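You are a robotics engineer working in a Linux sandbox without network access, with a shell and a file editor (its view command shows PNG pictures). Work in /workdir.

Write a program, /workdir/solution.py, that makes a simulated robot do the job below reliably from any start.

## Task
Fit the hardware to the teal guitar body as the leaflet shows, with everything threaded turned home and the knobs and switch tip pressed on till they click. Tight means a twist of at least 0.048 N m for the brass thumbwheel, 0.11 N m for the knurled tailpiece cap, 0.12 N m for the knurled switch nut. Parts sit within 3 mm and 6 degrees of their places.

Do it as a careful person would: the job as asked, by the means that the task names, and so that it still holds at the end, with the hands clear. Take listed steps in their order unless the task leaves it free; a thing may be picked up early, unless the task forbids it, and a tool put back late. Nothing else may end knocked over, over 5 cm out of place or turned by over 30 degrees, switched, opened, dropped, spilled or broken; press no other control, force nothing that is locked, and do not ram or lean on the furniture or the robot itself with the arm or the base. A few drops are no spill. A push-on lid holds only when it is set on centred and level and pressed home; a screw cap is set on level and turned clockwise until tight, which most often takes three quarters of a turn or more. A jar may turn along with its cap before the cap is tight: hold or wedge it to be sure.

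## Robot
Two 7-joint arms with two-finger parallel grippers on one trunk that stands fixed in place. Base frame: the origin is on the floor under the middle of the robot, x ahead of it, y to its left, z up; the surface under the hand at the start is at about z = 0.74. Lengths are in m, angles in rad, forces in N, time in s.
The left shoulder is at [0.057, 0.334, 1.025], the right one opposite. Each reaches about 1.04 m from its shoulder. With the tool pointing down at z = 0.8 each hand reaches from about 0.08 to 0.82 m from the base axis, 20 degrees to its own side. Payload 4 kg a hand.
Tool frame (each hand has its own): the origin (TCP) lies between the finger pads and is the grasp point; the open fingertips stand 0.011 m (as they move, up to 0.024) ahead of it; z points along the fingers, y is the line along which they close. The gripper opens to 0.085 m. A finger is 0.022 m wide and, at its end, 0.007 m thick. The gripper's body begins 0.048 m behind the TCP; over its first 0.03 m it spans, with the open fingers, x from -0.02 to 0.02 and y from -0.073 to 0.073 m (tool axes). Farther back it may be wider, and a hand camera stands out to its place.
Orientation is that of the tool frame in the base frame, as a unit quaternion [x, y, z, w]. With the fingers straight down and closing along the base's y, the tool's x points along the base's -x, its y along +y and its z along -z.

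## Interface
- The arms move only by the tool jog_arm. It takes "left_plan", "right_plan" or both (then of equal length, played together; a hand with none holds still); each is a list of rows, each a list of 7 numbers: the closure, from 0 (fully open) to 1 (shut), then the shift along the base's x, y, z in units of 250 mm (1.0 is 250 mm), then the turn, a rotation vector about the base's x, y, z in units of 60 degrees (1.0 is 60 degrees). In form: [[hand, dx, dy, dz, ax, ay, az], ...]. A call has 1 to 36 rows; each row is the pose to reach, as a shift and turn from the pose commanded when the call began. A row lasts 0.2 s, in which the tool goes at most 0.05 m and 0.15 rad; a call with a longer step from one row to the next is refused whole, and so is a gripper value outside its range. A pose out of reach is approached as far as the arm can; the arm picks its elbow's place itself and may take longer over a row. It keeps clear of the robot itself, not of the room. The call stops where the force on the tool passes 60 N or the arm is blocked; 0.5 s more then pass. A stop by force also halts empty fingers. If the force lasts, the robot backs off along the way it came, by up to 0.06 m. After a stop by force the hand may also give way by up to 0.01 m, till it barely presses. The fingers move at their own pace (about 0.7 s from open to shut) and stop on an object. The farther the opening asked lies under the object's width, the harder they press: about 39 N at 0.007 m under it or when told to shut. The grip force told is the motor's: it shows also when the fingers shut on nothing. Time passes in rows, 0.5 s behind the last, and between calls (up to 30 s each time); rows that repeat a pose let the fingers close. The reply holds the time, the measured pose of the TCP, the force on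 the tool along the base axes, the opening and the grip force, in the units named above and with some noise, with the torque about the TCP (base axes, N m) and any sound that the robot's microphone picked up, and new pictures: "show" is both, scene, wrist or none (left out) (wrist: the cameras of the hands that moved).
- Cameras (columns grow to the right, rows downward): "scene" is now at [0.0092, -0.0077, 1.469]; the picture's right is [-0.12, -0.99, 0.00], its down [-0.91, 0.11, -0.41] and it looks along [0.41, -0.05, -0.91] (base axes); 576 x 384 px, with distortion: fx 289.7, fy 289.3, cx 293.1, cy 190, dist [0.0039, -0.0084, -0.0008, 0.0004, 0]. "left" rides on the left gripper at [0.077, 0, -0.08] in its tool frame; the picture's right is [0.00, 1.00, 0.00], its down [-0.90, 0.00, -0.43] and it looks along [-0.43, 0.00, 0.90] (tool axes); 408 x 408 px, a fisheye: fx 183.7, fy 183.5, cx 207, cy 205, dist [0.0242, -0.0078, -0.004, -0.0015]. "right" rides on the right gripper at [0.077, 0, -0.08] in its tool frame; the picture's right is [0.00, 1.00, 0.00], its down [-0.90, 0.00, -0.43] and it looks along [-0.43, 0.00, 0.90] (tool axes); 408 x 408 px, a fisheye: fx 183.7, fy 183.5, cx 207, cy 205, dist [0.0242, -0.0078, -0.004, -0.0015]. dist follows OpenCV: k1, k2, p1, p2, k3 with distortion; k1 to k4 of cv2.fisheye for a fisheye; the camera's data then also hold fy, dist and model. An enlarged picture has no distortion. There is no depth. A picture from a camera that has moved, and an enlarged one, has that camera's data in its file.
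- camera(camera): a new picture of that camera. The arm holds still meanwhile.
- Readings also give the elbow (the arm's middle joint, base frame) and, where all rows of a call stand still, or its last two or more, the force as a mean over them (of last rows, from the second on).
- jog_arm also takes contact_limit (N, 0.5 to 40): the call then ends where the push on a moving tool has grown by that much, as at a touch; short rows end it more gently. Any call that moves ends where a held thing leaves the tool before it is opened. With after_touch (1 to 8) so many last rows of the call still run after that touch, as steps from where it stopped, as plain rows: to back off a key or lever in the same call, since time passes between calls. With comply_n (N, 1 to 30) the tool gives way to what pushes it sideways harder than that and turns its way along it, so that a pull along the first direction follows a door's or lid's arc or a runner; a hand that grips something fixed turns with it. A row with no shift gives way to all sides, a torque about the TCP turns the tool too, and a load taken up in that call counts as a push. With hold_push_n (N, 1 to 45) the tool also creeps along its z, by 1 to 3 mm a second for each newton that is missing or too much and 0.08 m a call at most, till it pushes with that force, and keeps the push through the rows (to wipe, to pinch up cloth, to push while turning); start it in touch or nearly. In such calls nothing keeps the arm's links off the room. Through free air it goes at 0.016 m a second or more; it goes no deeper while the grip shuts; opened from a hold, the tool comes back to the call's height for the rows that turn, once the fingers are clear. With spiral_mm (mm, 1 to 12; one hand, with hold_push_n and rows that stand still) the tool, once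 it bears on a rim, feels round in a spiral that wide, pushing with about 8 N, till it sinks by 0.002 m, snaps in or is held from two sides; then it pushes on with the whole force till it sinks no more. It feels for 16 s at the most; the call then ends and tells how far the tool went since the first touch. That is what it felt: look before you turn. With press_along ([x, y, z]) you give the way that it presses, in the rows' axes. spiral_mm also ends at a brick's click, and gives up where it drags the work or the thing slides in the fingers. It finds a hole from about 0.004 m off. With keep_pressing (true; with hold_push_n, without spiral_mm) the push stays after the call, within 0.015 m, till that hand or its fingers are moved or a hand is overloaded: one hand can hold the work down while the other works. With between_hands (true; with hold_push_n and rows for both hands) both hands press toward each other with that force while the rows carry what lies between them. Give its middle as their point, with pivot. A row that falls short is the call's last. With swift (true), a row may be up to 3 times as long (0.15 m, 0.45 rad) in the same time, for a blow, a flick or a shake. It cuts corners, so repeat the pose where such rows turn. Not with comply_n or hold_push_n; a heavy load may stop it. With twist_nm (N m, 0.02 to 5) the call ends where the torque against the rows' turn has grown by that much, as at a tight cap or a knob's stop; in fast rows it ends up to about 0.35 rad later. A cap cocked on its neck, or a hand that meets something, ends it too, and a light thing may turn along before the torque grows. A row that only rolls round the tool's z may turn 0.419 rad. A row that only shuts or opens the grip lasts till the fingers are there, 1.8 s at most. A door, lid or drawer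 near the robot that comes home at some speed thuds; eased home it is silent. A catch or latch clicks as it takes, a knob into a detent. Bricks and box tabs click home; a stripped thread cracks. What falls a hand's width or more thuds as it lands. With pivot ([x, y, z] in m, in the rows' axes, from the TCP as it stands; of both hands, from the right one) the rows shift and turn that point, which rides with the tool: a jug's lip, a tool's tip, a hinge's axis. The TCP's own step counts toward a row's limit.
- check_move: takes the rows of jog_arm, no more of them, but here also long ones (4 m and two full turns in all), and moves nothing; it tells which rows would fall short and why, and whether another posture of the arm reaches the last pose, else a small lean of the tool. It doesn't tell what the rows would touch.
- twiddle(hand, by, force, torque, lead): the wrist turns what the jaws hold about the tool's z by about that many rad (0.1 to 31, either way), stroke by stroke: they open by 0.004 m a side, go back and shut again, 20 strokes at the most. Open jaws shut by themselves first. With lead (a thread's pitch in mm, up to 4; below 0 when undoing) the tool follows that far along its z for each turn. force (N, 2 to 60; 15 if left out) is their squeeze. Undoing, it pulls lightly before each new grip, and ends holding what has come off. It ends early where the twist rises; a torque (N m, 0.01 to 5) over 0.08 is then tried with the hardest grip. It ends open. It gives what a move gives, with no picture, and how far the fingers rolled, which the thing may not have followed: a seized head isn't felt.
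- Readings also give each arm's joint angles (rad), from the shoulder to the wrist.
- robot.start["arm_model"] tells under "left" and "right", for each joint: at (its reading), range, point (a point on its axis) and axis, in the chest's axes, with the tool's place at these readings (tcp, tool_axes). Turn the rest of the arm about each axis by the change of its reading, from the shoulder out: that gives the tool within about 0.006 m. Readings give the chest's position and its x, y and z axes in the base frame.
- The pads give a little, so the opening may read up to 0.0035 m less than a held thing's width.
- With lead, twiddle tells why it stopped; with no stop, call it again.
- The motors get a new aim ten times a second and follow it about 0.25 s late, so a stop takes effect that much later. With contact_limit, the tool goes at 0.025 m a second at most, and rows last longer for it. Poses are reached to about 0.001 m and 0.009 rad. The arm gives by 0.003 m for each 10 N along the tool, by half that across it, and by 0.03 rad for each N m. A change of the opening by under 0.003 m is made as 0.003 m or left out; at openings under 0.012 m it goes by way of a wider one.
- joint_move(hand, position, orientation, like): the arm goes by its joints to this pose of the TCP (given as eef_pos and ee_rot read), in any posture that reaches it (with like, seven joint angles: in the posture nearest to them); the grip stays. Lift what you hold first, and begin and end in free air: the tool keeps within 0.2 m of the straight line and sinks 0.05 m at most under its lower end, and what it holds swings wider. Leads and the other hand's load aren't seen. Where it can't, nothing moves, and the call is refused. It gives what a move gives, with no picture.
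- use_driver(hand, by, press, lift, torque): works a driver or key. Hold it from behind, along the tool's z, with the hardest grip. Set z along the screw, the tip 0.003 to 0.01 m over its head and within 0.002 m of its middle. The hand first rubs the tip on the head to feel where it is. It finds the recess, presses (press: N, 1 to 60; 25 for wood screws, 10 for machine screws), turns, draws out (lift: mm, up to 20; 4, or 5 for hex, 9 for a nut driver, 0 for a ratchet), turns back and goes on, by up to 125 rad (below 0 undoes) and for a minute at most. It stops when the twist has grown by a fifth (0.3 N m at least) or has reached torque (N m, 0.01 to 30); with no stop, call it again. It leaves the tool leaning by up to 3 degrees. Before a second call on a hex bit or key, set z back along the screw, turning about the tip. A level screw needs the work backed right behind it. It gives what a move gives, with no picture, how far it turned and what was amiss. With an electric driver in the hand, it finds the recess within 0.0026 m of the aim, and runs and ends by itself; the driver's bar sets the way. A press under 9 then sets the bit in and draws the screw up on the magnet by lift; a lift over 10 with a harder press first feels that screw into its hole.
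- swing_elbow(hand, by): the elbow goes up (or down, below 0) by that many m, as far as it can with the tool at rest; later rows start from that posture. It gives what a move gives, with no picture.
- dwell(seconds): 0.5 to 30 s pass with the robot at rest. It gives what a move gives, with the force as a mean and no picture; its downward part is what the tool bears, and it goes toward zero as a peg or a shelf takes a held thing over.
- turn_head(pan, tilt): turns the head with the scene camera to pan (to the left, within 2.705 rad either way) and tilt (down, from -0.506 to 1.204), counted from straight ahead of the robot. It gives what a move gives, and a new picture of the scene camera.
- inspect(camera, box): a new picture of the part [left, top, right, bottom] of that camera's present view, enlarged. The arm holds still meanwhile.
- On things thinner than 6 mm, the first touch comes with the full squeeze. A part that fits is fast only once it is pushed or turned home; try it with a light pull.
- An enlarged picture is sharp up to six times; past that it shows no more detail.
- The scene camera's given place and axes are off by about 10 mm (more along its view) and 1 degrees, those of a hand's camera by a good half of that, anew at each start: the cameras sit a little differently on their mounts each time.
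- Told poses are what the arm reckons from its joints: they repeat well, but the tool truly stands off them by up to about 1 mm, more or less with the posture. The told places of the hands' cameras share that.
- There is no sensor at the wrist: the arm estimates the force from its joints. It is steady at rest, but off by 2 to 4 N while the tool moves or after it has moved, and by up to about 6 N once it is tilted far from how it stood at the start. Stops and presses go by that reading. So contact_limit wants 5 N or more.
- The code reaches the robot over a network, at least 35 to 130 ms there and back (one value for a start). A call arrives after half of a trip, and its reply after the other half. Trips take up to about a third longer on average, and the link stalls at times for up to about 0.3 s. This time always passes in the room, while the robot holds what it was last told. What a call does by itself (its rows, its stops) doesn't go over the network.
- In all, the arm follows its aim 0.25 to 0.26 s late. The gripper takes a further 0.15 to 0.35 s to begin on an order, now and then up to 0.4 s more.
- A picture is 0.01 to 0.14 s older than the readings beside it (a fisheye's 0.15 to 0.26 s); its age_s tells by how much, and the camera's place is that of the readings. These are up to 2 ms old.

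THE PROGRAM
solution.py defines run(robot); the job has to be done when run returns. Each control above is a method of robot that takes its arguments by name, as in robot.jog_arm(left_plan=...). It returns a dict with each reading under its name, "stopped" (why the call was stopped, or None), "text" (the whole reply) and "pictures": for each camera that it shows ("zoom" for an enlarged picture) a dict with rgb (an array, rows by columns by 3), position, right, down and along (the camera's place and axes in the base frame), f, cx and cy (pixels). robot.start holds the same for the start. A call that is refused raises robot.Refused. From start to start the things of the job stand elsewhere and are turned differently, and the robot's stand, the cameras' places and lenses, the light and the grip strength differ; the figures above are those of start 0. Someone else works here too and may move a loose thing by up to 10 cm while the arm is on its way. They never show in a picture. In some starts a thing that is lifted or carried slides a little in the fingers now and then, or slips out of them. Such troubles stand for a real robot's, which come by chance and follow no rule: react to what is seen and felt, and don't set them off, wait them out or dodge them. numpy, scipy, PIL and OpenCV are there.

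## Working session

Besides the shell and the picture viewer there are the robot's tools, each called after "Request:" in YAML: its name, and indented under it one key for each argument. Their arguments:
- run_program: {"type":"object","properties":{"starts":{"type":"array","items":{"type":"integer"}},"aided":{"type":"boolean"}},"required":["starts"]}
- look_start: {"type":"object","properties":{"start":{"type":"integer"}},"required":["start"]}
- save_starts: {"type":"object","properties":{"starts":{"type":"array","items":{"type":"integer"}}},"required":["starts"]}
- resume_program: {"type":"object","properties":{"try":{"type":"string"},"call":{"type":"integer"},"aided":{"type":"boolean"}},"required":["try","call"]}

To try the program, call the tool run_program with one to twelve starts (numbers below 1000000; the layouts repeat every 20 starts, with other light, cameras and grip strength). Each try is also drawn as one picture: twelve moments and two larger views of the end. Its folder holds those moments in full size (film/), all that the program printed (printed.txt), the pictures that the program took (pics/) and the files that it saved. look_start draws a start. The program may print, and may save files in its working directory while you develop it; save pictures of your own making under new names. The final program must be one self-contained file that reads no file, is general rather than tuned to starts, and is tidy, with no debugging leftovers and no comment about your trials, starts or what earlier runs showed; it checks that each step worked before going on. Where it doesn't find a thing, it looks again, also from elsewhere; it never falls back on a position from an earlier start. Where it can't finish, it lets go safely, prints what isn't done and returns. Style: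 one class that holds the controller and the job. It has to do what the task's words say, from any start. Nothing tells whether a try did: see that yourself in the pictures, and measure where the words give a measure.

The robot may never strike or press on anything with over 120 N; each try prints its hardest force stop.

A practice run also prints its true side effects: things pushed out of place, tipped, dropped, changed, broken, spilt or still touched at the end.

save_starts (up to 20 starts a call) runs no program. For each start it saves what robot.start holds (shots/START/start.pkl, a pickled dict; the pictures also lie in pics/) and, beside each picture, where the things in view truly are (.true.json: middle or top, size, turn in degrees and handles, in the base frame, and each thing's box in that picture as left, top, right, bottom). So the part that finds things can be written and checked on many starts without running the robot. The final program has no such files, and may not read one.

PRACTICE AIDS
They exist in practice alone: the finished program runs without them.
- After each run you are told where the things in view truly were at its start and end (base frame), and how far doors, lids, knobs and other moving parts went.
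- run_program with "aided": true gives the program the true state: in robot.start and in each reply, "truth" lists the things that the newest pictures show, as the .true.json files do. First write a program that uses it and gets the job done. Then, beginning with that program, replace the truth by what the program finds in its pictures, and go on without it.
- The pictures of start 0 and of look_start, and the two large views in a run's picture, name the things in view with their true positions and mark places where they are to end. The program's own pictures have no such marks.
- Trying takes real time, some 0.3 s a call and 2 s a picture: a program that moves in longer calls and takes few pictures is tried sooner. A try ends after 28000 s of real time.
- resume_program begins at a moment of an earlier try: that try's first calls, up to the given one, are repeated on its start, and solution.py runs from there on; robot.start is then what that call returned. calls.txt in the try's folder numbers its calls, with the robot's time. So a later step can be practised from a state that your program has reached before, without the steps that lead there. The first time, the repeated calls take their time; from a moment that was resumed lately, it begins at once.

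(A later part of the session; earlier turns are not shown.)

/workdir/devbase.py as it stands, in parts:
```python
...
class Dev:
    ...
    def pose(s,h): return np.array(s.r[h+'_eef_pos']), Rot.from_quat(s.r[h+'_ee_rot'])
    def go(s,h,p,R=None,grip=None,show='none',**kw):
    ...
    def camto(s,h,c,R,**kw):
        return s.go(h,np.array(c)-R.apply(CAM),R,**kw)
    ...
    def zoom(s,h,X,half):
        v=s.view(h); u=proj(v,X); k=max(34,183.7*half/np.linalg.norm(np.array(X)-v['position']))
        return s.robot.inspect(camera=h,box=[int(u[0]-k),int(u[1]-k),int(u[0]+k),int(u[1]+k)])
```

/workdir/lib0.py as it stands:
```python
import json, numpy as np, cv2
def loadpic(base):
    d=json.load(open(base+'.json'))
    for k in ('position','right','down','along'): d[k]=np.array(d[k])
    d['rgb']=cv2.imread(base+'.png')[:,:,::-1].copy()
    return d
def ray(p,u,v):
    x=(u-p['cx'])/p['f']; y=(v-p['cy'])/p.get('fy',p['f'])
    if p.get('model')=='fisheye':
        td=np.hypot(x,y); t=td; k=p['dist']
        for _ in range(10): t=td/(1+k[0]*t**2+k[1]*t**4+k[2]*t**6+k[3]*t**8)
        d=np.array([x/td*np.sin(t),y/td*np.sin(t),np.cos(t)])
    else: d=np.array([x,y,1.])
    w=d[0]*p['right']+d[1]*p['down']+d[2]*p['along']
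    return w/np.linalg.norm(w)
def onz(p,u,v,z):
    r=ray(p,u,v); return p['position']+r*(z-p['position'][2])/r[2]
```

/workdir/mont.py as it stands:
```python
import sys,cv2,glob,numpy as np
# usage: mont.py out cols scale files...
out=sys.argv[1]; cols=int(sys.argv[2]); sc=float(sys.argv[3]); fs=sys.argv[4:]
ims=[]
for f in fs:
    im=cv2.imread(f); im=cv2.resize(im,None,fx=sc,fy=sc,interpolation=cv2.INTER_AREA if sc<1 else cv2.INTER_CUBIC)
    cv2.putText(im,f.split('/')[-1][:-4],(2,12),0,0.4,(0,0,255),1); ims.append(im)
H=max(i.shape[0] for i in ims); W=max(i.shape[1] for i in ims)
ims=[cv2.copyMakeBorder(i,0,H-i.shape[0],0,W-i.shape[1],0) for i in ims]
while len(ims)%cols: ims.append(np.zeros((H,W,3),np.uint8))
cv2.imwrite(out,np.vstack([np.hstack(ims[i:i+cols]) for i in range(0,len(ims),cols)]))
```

View /workdir/pics/m0.png

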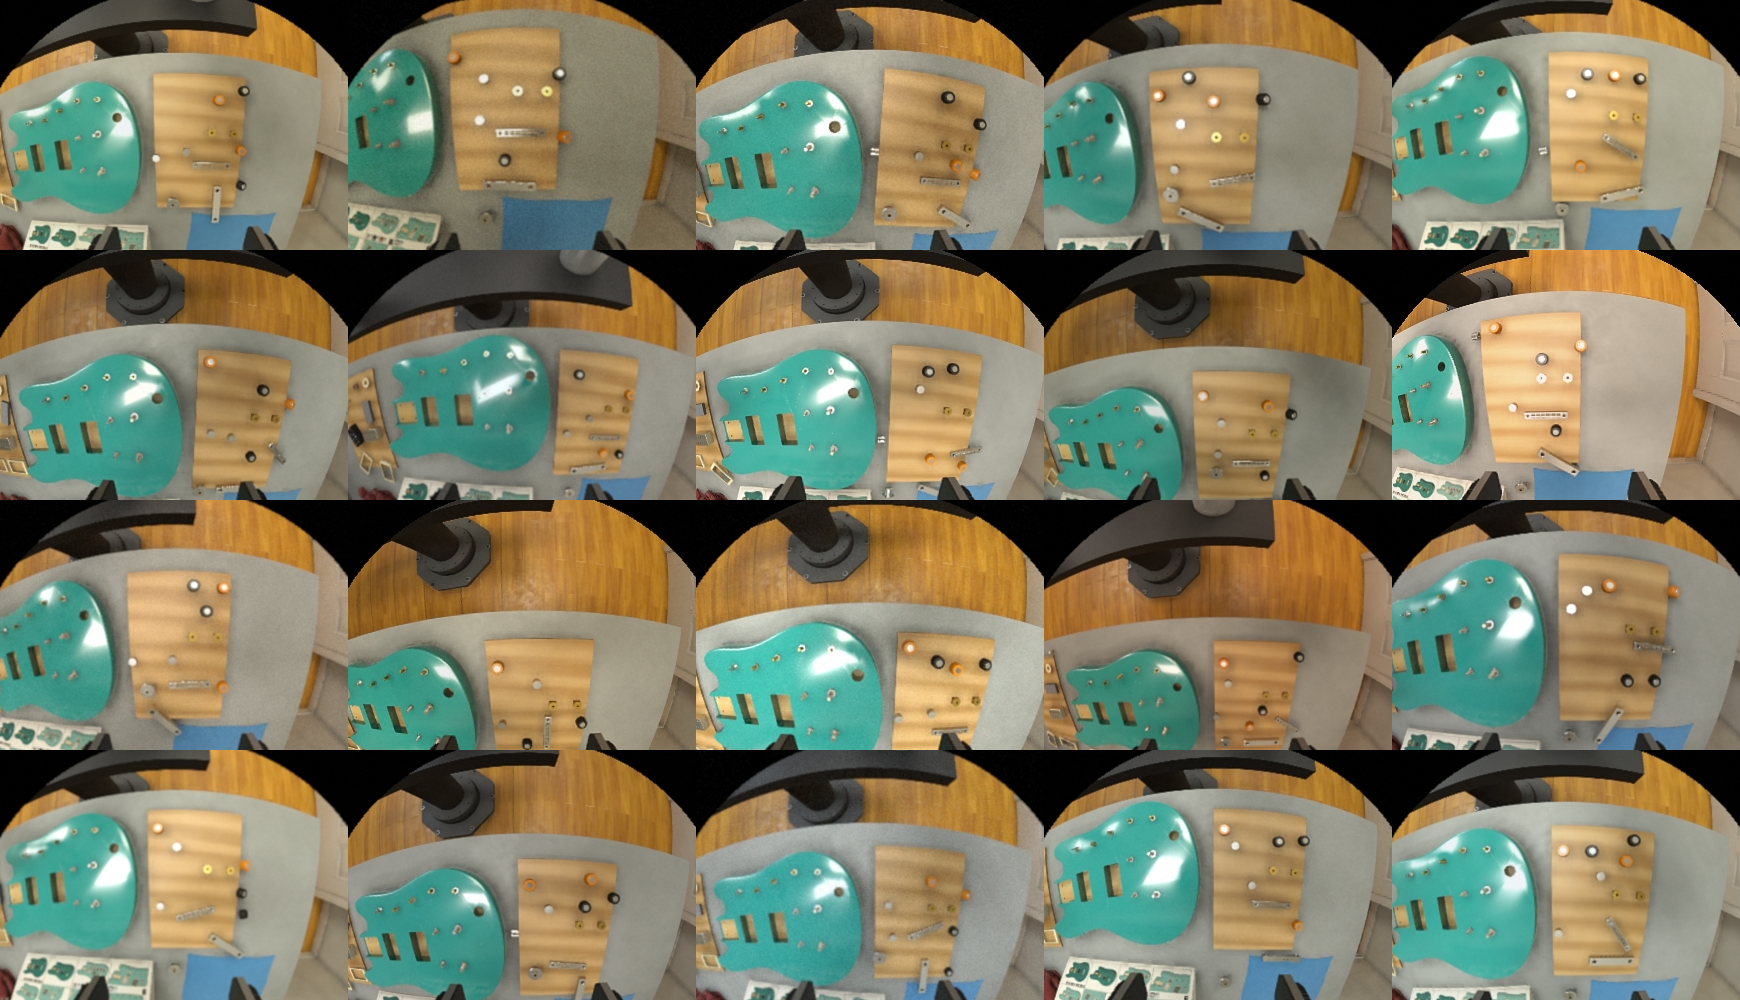

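View /workdir/pics/m1.png

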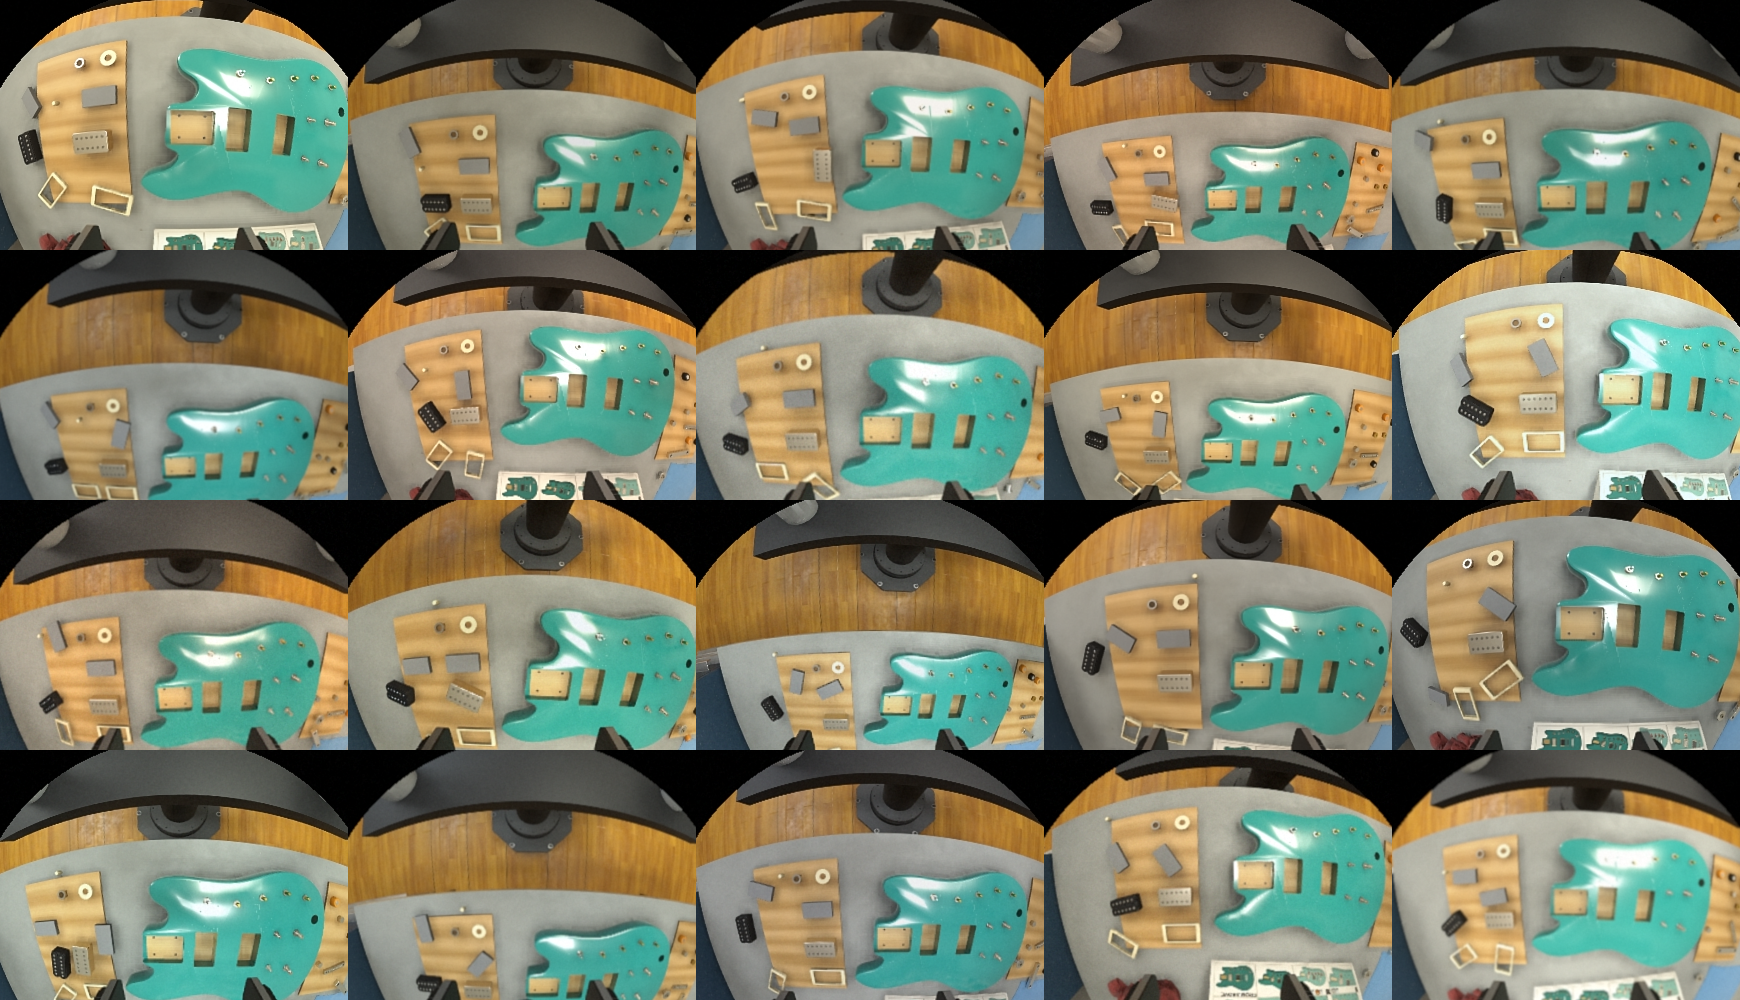

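```bash
cd /workdir
cat >> devbase.py <<'E'
    def yaw(s,h):
        x=s.pose(h)[1].apply([1,0,0]); return np.arctan2(x[1],x[0])
    def spin(s,h,ang,p=None):
        p0,R0=s.pose(h); d=np.zeros(3) if p is None else np.array(p)-p0
        n=int(max(abs(ang)/0.14,np.linalg.norm(d)/0.045))+1
        s.r=s.robot.jog_arm(**{h+'_plan':[[s.grip[h],*(d*(i+1)/n/0.25),0,0,ang*(i+1)/n/(np.pi/3)] for i in range(n)]})
    def unwind(s,h,p=None):
        q=s.r[h+'_joint angles'][6]; sg=np.sign(s.robot.start['arm_model'][h]['axis'][6][2])
        s.spin(h,-np.sign(q)*sg*np.pi,p); print(h,'q7',q,'->',s.r[h+'_joint angles'])
    def lookat(s,h,X,dist,yaw,off,half):
        # off: angle of the line of sight from the vertical (camera displaced toward tool +x)
        R=Rot.from_rotvec([0,0,yaw])*Rot.from_rotvec([0,np.clip(off-0.445,-0.45,1.0),0])*Rot.from_quat([1,0,0,0])
        c=np.array(X)+dist*np.array([np.sin(off)*np.cos(yaw),np.sin(off)*np.sin(yaw),np.cos(off)])
        s.camto(h,c,R)
        if half: return s.zoom(h,X,half)
    def setgrip(s,h,g,n=1):
        s.grip[h]=g; s.r=s.robot.jog_arm(**{h+'_plan':[[g,0,0,0,0,0,0]]*n}); return s.r
E
cat devbase.py > solution.py; cat >> solution.py <<'E'
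import time
def run(robot):
    d=Dev(robot); t0=time.time()
    d.unwind('left',[0.42,0.42,1.02]); d.unwind('right',[0.42,-0.35,1.02])
    for h,sg in (('right',-1),('left',1)):
        for yaw,off in ((0,0.1),(0,0.6),(1.4,0.3),(-1.4,0.3),(sg*0.8,0.8),(-sg*2.2,0.45)):
            if abs(yaw-d.yaw(h))>2.5: d.lookat(h,[0.44,0.0,0.778],0.25,0,0.3,0)
            d.lookat(h,[0.44,0.0,0.778],0.25,yaw,off,0)
            print(h,yaw,off,d.r[h+'_joint angles'],d.r[h+'_eef_pos'])
            for X in ([0.465,-0.11,0.778],[0.465,-0.0,0.778],[0.465,0.10,0.778],[0.37,-0.03,0.778],[0.37,0.11,0.778]):
                z=d.zoom(h,X,0.06)
        d.go(h,[0.42,sg*0.42,1.02],Rot.from_quat([1,0,0,0]))
    print(z.keys(), z.get('truth'))
    for h in ('right','left'):
        for g in (0,0.25,0.5,0.75,0.9,1.0):
            r=d.setgrip(h,g,3); w=r[h+'_width']; print(h,g,w,r[h+'_grasp_force'],r['time'])
            p,R=d.pose(h)
            for sy in ((-1,1) if g<0.7 else (0,)): d.zoom(h,p+R.apply([0,sy*w/2,0.005]),0.026)
    print(time.time()-t0)
E
```

```text
(no output)
```

Request:
run_program:
  starts: [0]
  aided: true

```text
start 0: the program ran to its end; ended at 93 s after 110 calls; force stops 0; side effects: none; picture: runs/006_start0/film.png
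truly, at the start (base frame, m): teal guitar body middle [0.465, -0.015, 0.774], turned -90.0 degrees; grey foam pad middle [0.405, -0.308, 0.754], turned 0.0 degrees; silver neck pickup middle [0.486, -0.323, 0.762], turned 0.0 degrees; cream pickup ring middle [0.61, -0.304, 0.752], turned 163.0 degrees; grey foam pad middle [0.386, -0.475, 0.751], turned 126.0 degrees; black bridge pickup middle [0.483, -0.492, 0.754], turned 99.0 degrees; cream pickup ring middle [0.589, -0.452, 0.752], turned -140.0 degrees; saddle bridge middle [0.505, 0.36, 0.754], turned 0.0 degrees; tailpiece bar middle [0.607, 0.379, 0.755], turned 92.0 degrees; round jack plate middle [0.599, 0.271, 0.761], turned 66.0 degrees; cream switch washer middle [0.335, -0.29, 0.756], turned 180.0 degrees; brass thumbwheel middle [0.43, 0.405, 0.757], turned 180.0 degrees; knurled tailpiece cap middle [0.488, 0.234, 0.755], turned -131.0 degrees; brass thumbwheel middle [0.43, 0.355, 0.757], turned 180.0 degrees; knurled tailpiece cap middle [0.474, 0.301, 0.755], turned -26.0 degrees; black volume knob middle [0.556, 0.439, 0.753], turned -9.0 degrees
truly, at the end (base frame, m): teal guitar body middle [0.465, -0.015, 0.774], turned -90.0 degrees; grey foam pad middle [0.405, -0.308, 0.754], turned 0.0 degrees; silver neck pickup middle [0.486, -0.323, 0.762], turned 0.0 degrees; cream pickup ring middle [0.61, -0.304, 0.752], turned 163.0 degrees; grey foam pad middle [0.386, -0.475, 0.751], turned 126.0 degrees; black bridge pickup middle [0.483, -0.492, 0.754], turned 99.0 degrees; cream pickup ring middle [0.589, -0.452, 0.752], turned -140.0 degrees; saddle bridge middle [0.505, 0.36, 0.754], turned 0.0 degrees; tailpiece bar middle [0.607, 0.379, 0.755], turned 92.0 degrees; round jack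 plate middle [0.599, 0.271, 0.761], turned 66.0 degrees; cream switch washer middle [0.335, -0.29, 0.756], turned 180.0 degrees; brass thumbwheel middle [0.43, 0.405, 0.757], turned 180.0 degrees; knurled tailpiece cap middle [0.488, 0.234, 0.755], turned -131.0 degrees; brass thumbwheel middle [0.43, 0.355, 0.757], turned 180.0 degrees; knurled tailpiece cap middle [0.474, 0.301, 0.755], turned -26.0 degrees; black volume knob middle [0.556, 0.439, 0.753], turned -9.0 degrees
, 0.754], 'size': [0.034, 0.066, 0.012], 'yaw': 0.0, 'tilt': 0, 'foot_top_z': [0.748, 0.76]}, {'name': 'silver neck pickup', 'centre': [0.486, -0.323, 0.762], 'size': [0.038, 0.07, 0.028], 'yaw': 0.0, 'tilt': 0, 'foot_top_z': [0.748, 0.776]}, {'name': 'cream pickup ring', 'centre': [0.61, -0.304, 0.752], 'size': [0.047, 0.088, 0.009], 'yaw': 163.0, 'tilt': 0, 'foot_top_z': [0.748, 0.757]}, {'name': 'grey foam pad', 'centre': [0.386, -0.475, 0.751], 'size': [0.034, 0.066, 0.012], 'yaw': 126.0, 'tilt': 10, 'foot_top_z': [0.74, 0.763]}, {'name': 'black bridge pickup', 'centre': [0.483, -0.492, 0.754], 'size': [0.038, 0.07, 0.028], 'yaw': 99.0, 'tilt': 0, 'foot_top_z': [0.74, 0.768]}, {'name': 'cream pickup ring', 'centre': [0.589, -0.452, 0.752], 'size': [0.047, 0.088, 0.009], 'yaw': -140.0, 'tilt': 0, 'foot_top_z': [0.748, 0.757]}, {'name': 'saddle bridge', 'centre': [0.505, 0.36, 0.754], 'size': [0.014, 0.088, 0.012], 'yaw': 0.0, 'tilt': 0, 'foot_top_z': [0.748, 0.76]}, {'name': 'tailpiece bar', 'centre': [0.607, 0.379, 0.755], 'size': [0.018, 0.102, 0.014], 'yaw': 92.0, 'tilt': 0, 'foot_top_z': [0.748, 0.762]}, {'name': 'round jack plate', 'centre': [0.599, 0.271, 0.761], 'size': [0.032, 0.032, 0.026], 'yaw': 66.0, 'tilt': 0, 'foot_top_z': [0.748, 0.773]}, {'name': 'cream switch washer', 'centre':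 [0.335, -0.29, 0.756], 'size': [0.03, 0.029, 0.002], 'yaw': 180.0, 'tilt': 0, 'foot_top_z': [0.755, 0.757]}, {'name': 'brass thumbwheel', 'centre': [0.43, 0.405, 0.757], 'size': [0.018, 0.017, 0.005], 'yaw': 180.0, 'tilt': 0, 'foot_top_z': [0.755, 0.76]}, {'name': 'knurled tailpiece cap', 'centre': [0.488, 0.234, 0.755], 'size': [0.016, 0.015, 0.014], 'yaw': -131.0, 'tilt': 0, 'foot_top_z': [0.748, 0.762]}, {'name': 'brass thumbwheel', 'centre': [0.43, 0.355, 0.757], 'size': [0.018, 0.017, 0.005], 'yaw': 180.0, 'tilt': 0, 'foot_top_z': [0.755, 0.76]}, {'name': 'knurled tailpiece cap', 'centre': [0.474, 0.301, 0.755], 'size': [0.016, 0.015, 0.014], 'yaw': -26.0, 'tilt': 0, 'foot_top_z': [0.748, 0.762]}, {'name': 'black volume knob', 'centre': [0.556, 0.439, 0.753], 'size': [0.024, 0.022, 0.017], 'yaw': -9.0, 'tilt': 26, 'foot_top_z': [0.739, 0.766]}]
right 0 0.0852 0.0 71.4
right 0.25 0.0643 0.0 73.5
right 0.5 0.042 0.0 75.7
right 0.75 0.0211 0.0 77.6
right 0.9 0.0084 0.1 79.3
right 1.0 0.0 31.3 80.9
left 0 0.0852 0.0 83.0
left 0.25 0.0643 0.1 84.8
left 0.5 0.0425 0.1 86.6
left 0.75 0.0211 0.0 88.7
left 0.9 0.0089 0.1 90.5
left 1.0 0.0 31.3 92.6
115.5262508392334
```

```bash
cd /workdir; ls runs/006_start0/pics/*zoom.png | wc -l; python3 mont.py pics/a.png 10 0.42 runs/006_start0/pics/*zoom.png
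```

```text
78
```

View /workdir/pics/a.png

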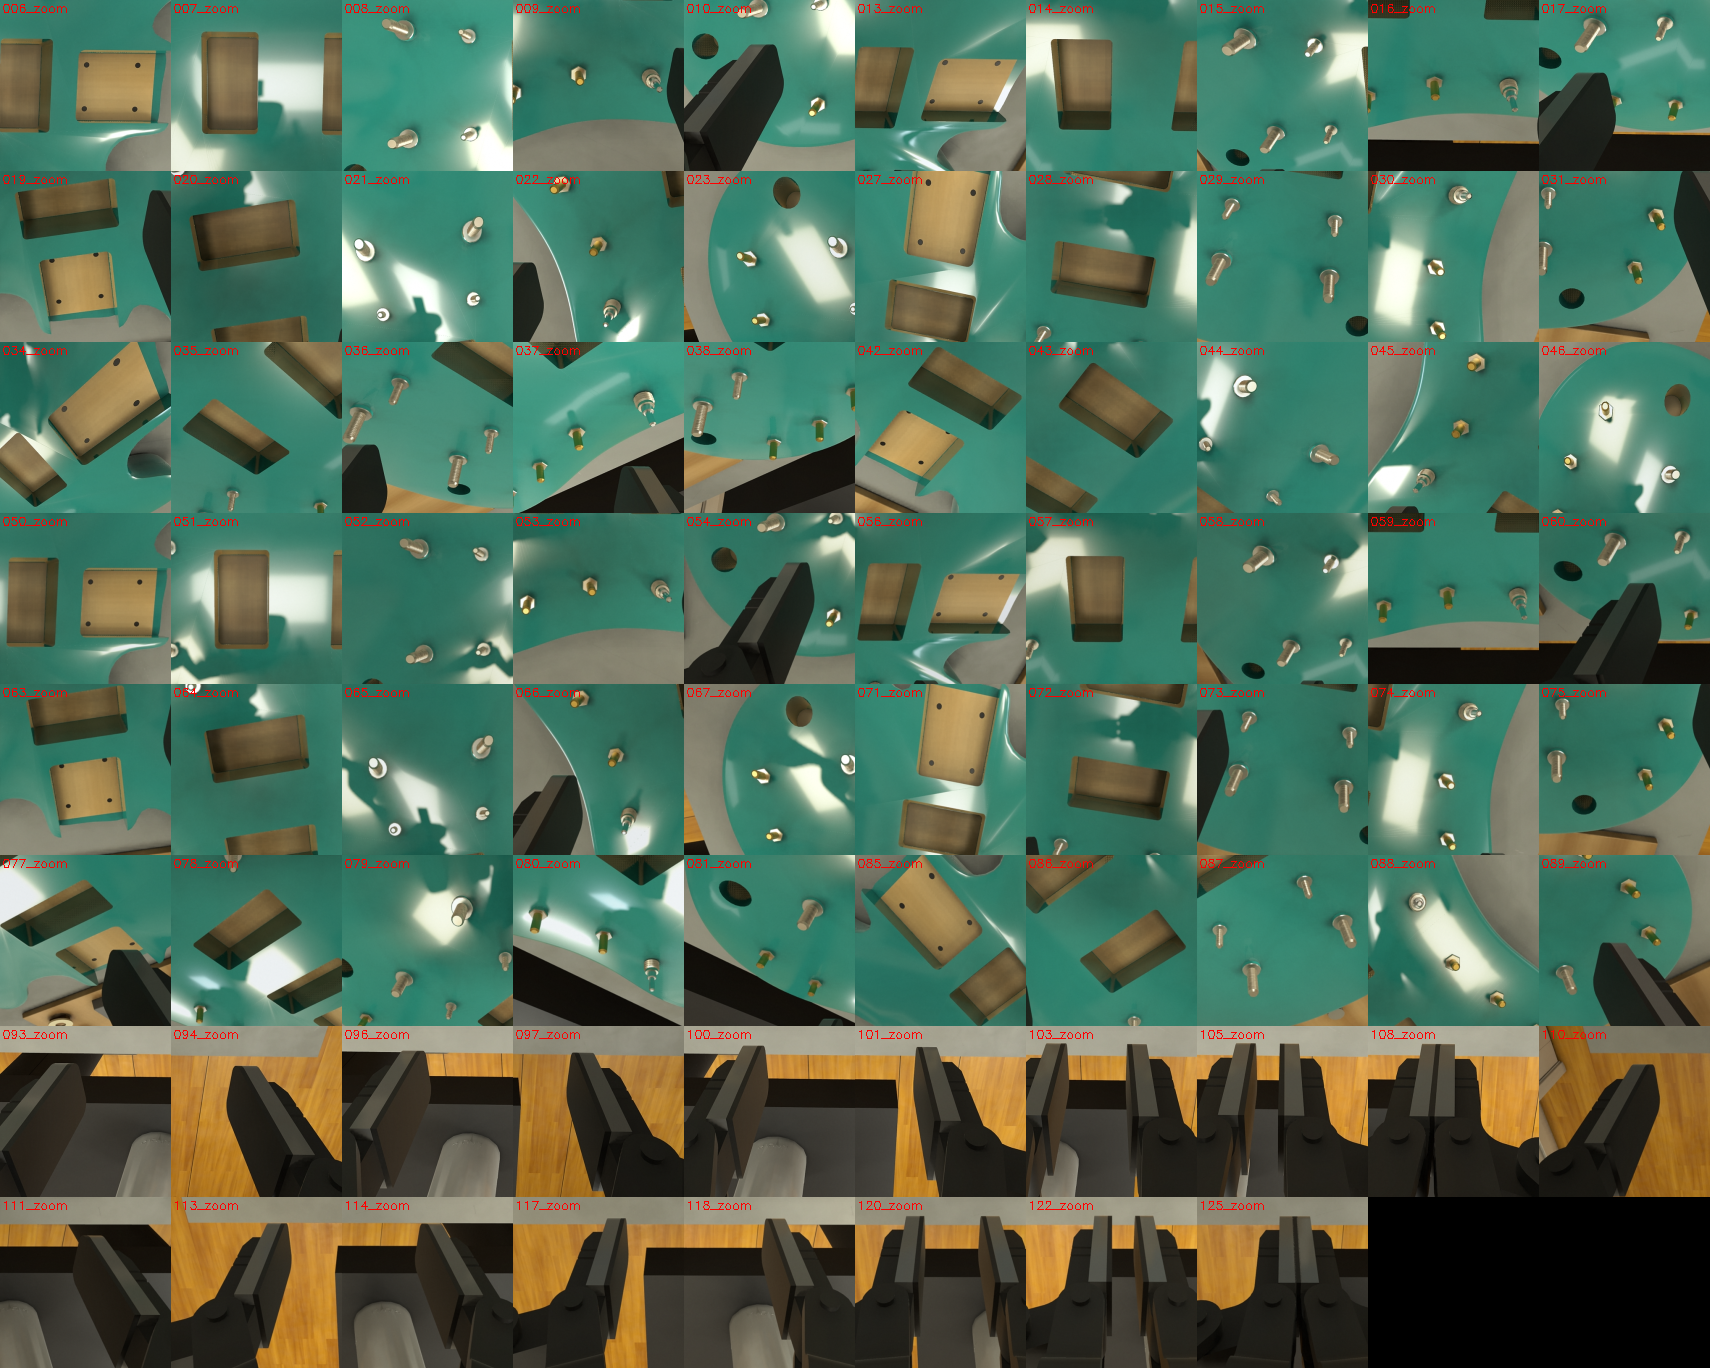

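```bash
cd /workdir; grep -v "^dict_keys" runs/006_start0/printed.txt | head -14 | cut -c1-200; python3 - <<'E'
from lib0 import *
P='/workdir/runs/005_start0/pics/'
for n,f,u,v,z in (('tip','007_zoom',308,209,0.763),('amber','028_zoom',163,191,0.765),('amber','030_zoom',226,124,0.765),('black','028_zoom',291,130,0.765),('black(true .556 .439)','030_zoom',260,325,0.757),('wheel(true .43 .405)','030_zoom',181,41,0.76),
  ('switch','016_zoom',37,237,0.778),('pot','016_zoom',147,243,0.778),('pot','016_zoom',248,214,0.778),('pot','016_zoom',348,186,0.778),('pot','021_zoom',214,201,0.778),('post','020_zoom',95,114,0.778),('post','020_zoom',95,282,0.778),('stud','020_zoom',204,106,0.778),('stud','020_zoom',204,292,0.778),('jack','020_zoom',304,38,0.778)):
    print(n,onz(loadpic(P+f),u,v,z).round(4))
print('nut',onz(loadpic(P+'000_right'),110,73,0.76))
E
```

```text
left q7 2.616 -> [-0.602, 0.209, -0.428, 1.733, 0.089, 1.218, 0.147]
right q7 2.456 -> [-0.202, 0.164, -0.166, 1.77, 0.026, 1.211, 0.028]
right 0 0.1 [0.728, 0.431, -0.251, 1.81, 0.56, 0.784, -1.325] [0.4208, -0.0007, 0.9256]
right 0 0.6 [0.387, 0.803, -0.456, 1.157, 0.223, 1.36, -0.791] [0.4916, 0.0016, 0.917]
right 1.4 0.3 [0.159, 0.667, -0.848, 1.571, 0.49, 1.011, 0.297] [0.442, 0.0085, 0.9264]
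right -1.4 0.3 [0.752, 0.611, -0.031, 1.414, 0.147, 1.208, -2.239] [0.4414, -0.0087, 0.9258]
right -0.8 0.8 [0.148, 0.731, -0.389, 1.379, -0.091, 1.173, -1.213] [0.4945, -0.0564, 0.9045]
right 2.2 0.45 [0.248, 0.785, -0.983, 1.461, 0.67, 1.251, 0.892] [0.4217, 0.0254, 0.9227]
left 0 0.1 [0.538, 0.473, -0.522, 1.798, 0.703, 0.864, -1.442] [0.4197, 0.0014, 0.9265]
left 0 0.6 [0.29, 0.848, -0.677, 1.162, 0.387, 1.381, -0.908] [0.4925, -0.0011, 0.9168]
left 1.4 0.3 [0.618, 0.621, -0.255, 1.415, 0.278, 1.22, -2.342] [0.4415, 0.0096, 0.9264]
left -1.4 0.3 [0.065, 0.768, -1.075, 1.566, 0.681, 1.094, 0.15] [0.4415, -0.0097, 0.9264]
left 0.8 0.8 [0.059, 0.784, -0.576, 1.354, 0.059, 1.194, -1.337] [0.4955, 0.057, 0.9041]
left -2.2 0.45 [0.201, 0.873, -1.152, 1.445, 0.801, 1.347, 0.806] [0.4213, -0.0259, 0.9229]
tip [ 0.4003 -0.4062  0.763 ]
amber [0.3553 0.373  0.765 ]
amber [0.4652 0.4301 0.765 ]
black [0.3295 0.427  0.765 ]
black(true .556 .439) [0.5518 0.4455 0.757 ]
wheel(true .43 .405) [0.4286 0.4108 0.76  ]
switch [ 0.3624 -0.0836  0.778 ]
pot [ 0.3653 -0.0288  0.778 ]
pot [0.3508 0.0215 0.778 ]
pot [0.3369 0.0711 0.778 ]
pot [0.3458 0.1239 0.778 ]
post [0.4242 0.0705 0.778 ]
post [0.4999 0.0708 0.778 ]
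stud [0.4204 0.1196 0.778 ]
stud [0.5042 0.12   0.778 ]
jack [0.3896 0.1644 0.778 ]
nut [ 0.32767319 -0.3482201   0.76      ]
```

```bash
cd /workdir; cat devbase.py > solution.py; cat >> solution.py <<'E'
def run(robot):
    d=Dev(robot)
    d.unwind('left',[0.42,0.42,1.02]); d.unwind('right',[0.42,-0.35,1.02])
    def tour(h,items,views):
        for yaw,off in views:
            if abs(yaw-d.yaw(h))>2.5: d.go(h,d.pose(h)[0],Rot.from_quat([1,0,0,0]))
            for X,half in items:
                if off<0.3: d.lookat(h,X,0.19,yaw,off,half)
                else:
                    R=Rot.from_rotvec([0,0,yaw])*Rot.from_quat([1,0,0,0]); H=0.135
                    d.camto(h,np.array(X)+[H*np.tan(off)*np.cos(yaw),H*np.tan(off)*np.sin(yaw),H],R); d.zoom(h,X,half)
        d.go(h,d.pose(h)[0]+[0,0,0.1],Rot.from_quat([1,0,0,0]))
    V=((0,0.1),(0.,0.85),(1.57,0.85),(-1.57,0.85))
    tour('right',[([0.335,-0.29,0.755],0.03),([0.335,-0.348,0.755],0.03),([0.400,-0.408,0.755],0.03),([0.405,-0.308,0.755],0.045),([0.486,-0.323,0.762],0.045),([0.483,-0.492,0.755],0.045),([0.589,-0.452,0.755],0.055)],V)
    d.go('right',[0.42,-0.35,1.02])
    tour('left',[([0.357,0.367,0.756],0.03),([0.43,0.355,0.756],0.03),([0.474,0.301,0.755],0.03),([0.505,0.36,0.754],0.05),([0.607,0.379,0.755],0.058),([0.599,0.271,0.761],0.03)],V)
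    tour('left',[([0.365,-0.085,0.79],0.03),([0.352,0.018,0.79],0.03),([0.426,0.068,0.79],0.03),([0.423,0.116,0.79],0.03),([0.392,0.16,0.778],0.03)],V)
E
```

```text
(no output)
```

Request:
run_program:
  starts: [0]

```text
start 0: the program ran to its end; ended at 149 s after 153 calls; force stops 0; side effects: none; picture: runs/007_start0/film.png
truly, at the start (base frame, m): teal guitar body middle [0.465, -0.015, 0.774], turned -90.0 degrees; grey foam pad middle [0.405, -0.308, 0.754], turned 0.0 degrees; silver neck pickup middle [0.486, -0.323, 0.762], turned 0.0 degrees; cream pickup ring middle [0.61, -0.304, 0.752], turned 163.0 degrees; grey foam pad middle [0.386, -0.475, 0.751], turned 126.0 degrees; black bridge pickup middle [0.483, -0.492, 0.754], turned 99.0 degrees; cream pickup ring middle [0.589, -0.452, 0.752], turned -140.0 degrees; saddle bridge middle [0.505, 0.36, 0.754], turned 0.0 degrees; tailpiece bar middle [0.607, 0.379, 0.755], turned 92.0 degrees; round jack plate middle [0.599, 0.271, 0.761], turned 66.0 degrees; cream switch washer middle [0.335, -0.29, 0.756], turned 180.0 degrees; brass thumbwheel middle [0.43, 0.405, 0.757], turned 180.0 degrees; knurled tailpiece cap middle [0.488, 0.234, 0.755], turned -131.0 degrees; brass thumbwheel middle [0.43, 0.355, 0.757], turned 180.0 degrees; knurled tailpiece cap middle [0.474, 0.301, 0.755], turned -26.0 degrees; black volume knob middle [0.556, 0.439, 0.753], turned -9.0 degrees
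truly, at the end (base frame, m): teal guitar body middle [0.465, -0.015, 0.774], turned -90.0 degrees; grey foam pad middle [0.405, -0.308, 0.754], turned 0.0 degrees; silver neck pickup middle [0.486, -0.323, 0.762], turned 0.0 degrees; cream pickup ring middle [0.61, -0.304, 0.752], turned 163.0 degrees; grey foam pad middle [0.386, -0.475, 0.751], turned 126.0 degrees; black bridge pickup middle [0.483, -0.492, 0.754], turned 99.0 degrees; cream pickup ring middle [0.589, -0.452, 0.752], turned -140.0 degrees; saddle bridge middle [0.505, 0.36, 0.754], turned 0.0 degrees; tailpiece bar middle [0.607, 0.379, 0.755], turned 92.0 degrees; round jack plate middle [0.599, 0.271, 0.761], turned 66.0 degrees; cream switch washer middle [0.335, -0.29, 0.756], turned 180.0 degrees; brass thumbwheel middle [0.43, 0.405, 0.757], turned 180.0 degrees; knurled tailpiece cap middle [0.488, 0.234, 0.755], turned -131.0 degrees; brass thumbwheel middle [0.43, 0.355, 0.757], turned 180.0 degrees; knurled tailpiece cap middle [0.474, 0.301, 0.755], turned -26.0 degrees; black volume knob middle [0.556, 0.439, 0.753], turned -9.0 degrees
left q7 2.616 -> [-0.602, 0.209, -0.428, 1.733, 0.089, 1.218, 0.147]
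right q7 2.456 -> [-0.202, 0.164, -0.166, 1.77, 0.026, 1.211, 0.028]
```

```bash
cd /workdir; F=(runs/007_start0/pics/*zoom.png); echo ${#F[@]}; python3 mont.py pics/a.png 7 0.62 ${F[@]:0:28};  python3 mont.py pics/b.png 6 0.72 ${F[@]:28:24}; python3 mont.py pics/c.png 5 0.72 ${F[@]:52:20}
```

```text
72
```

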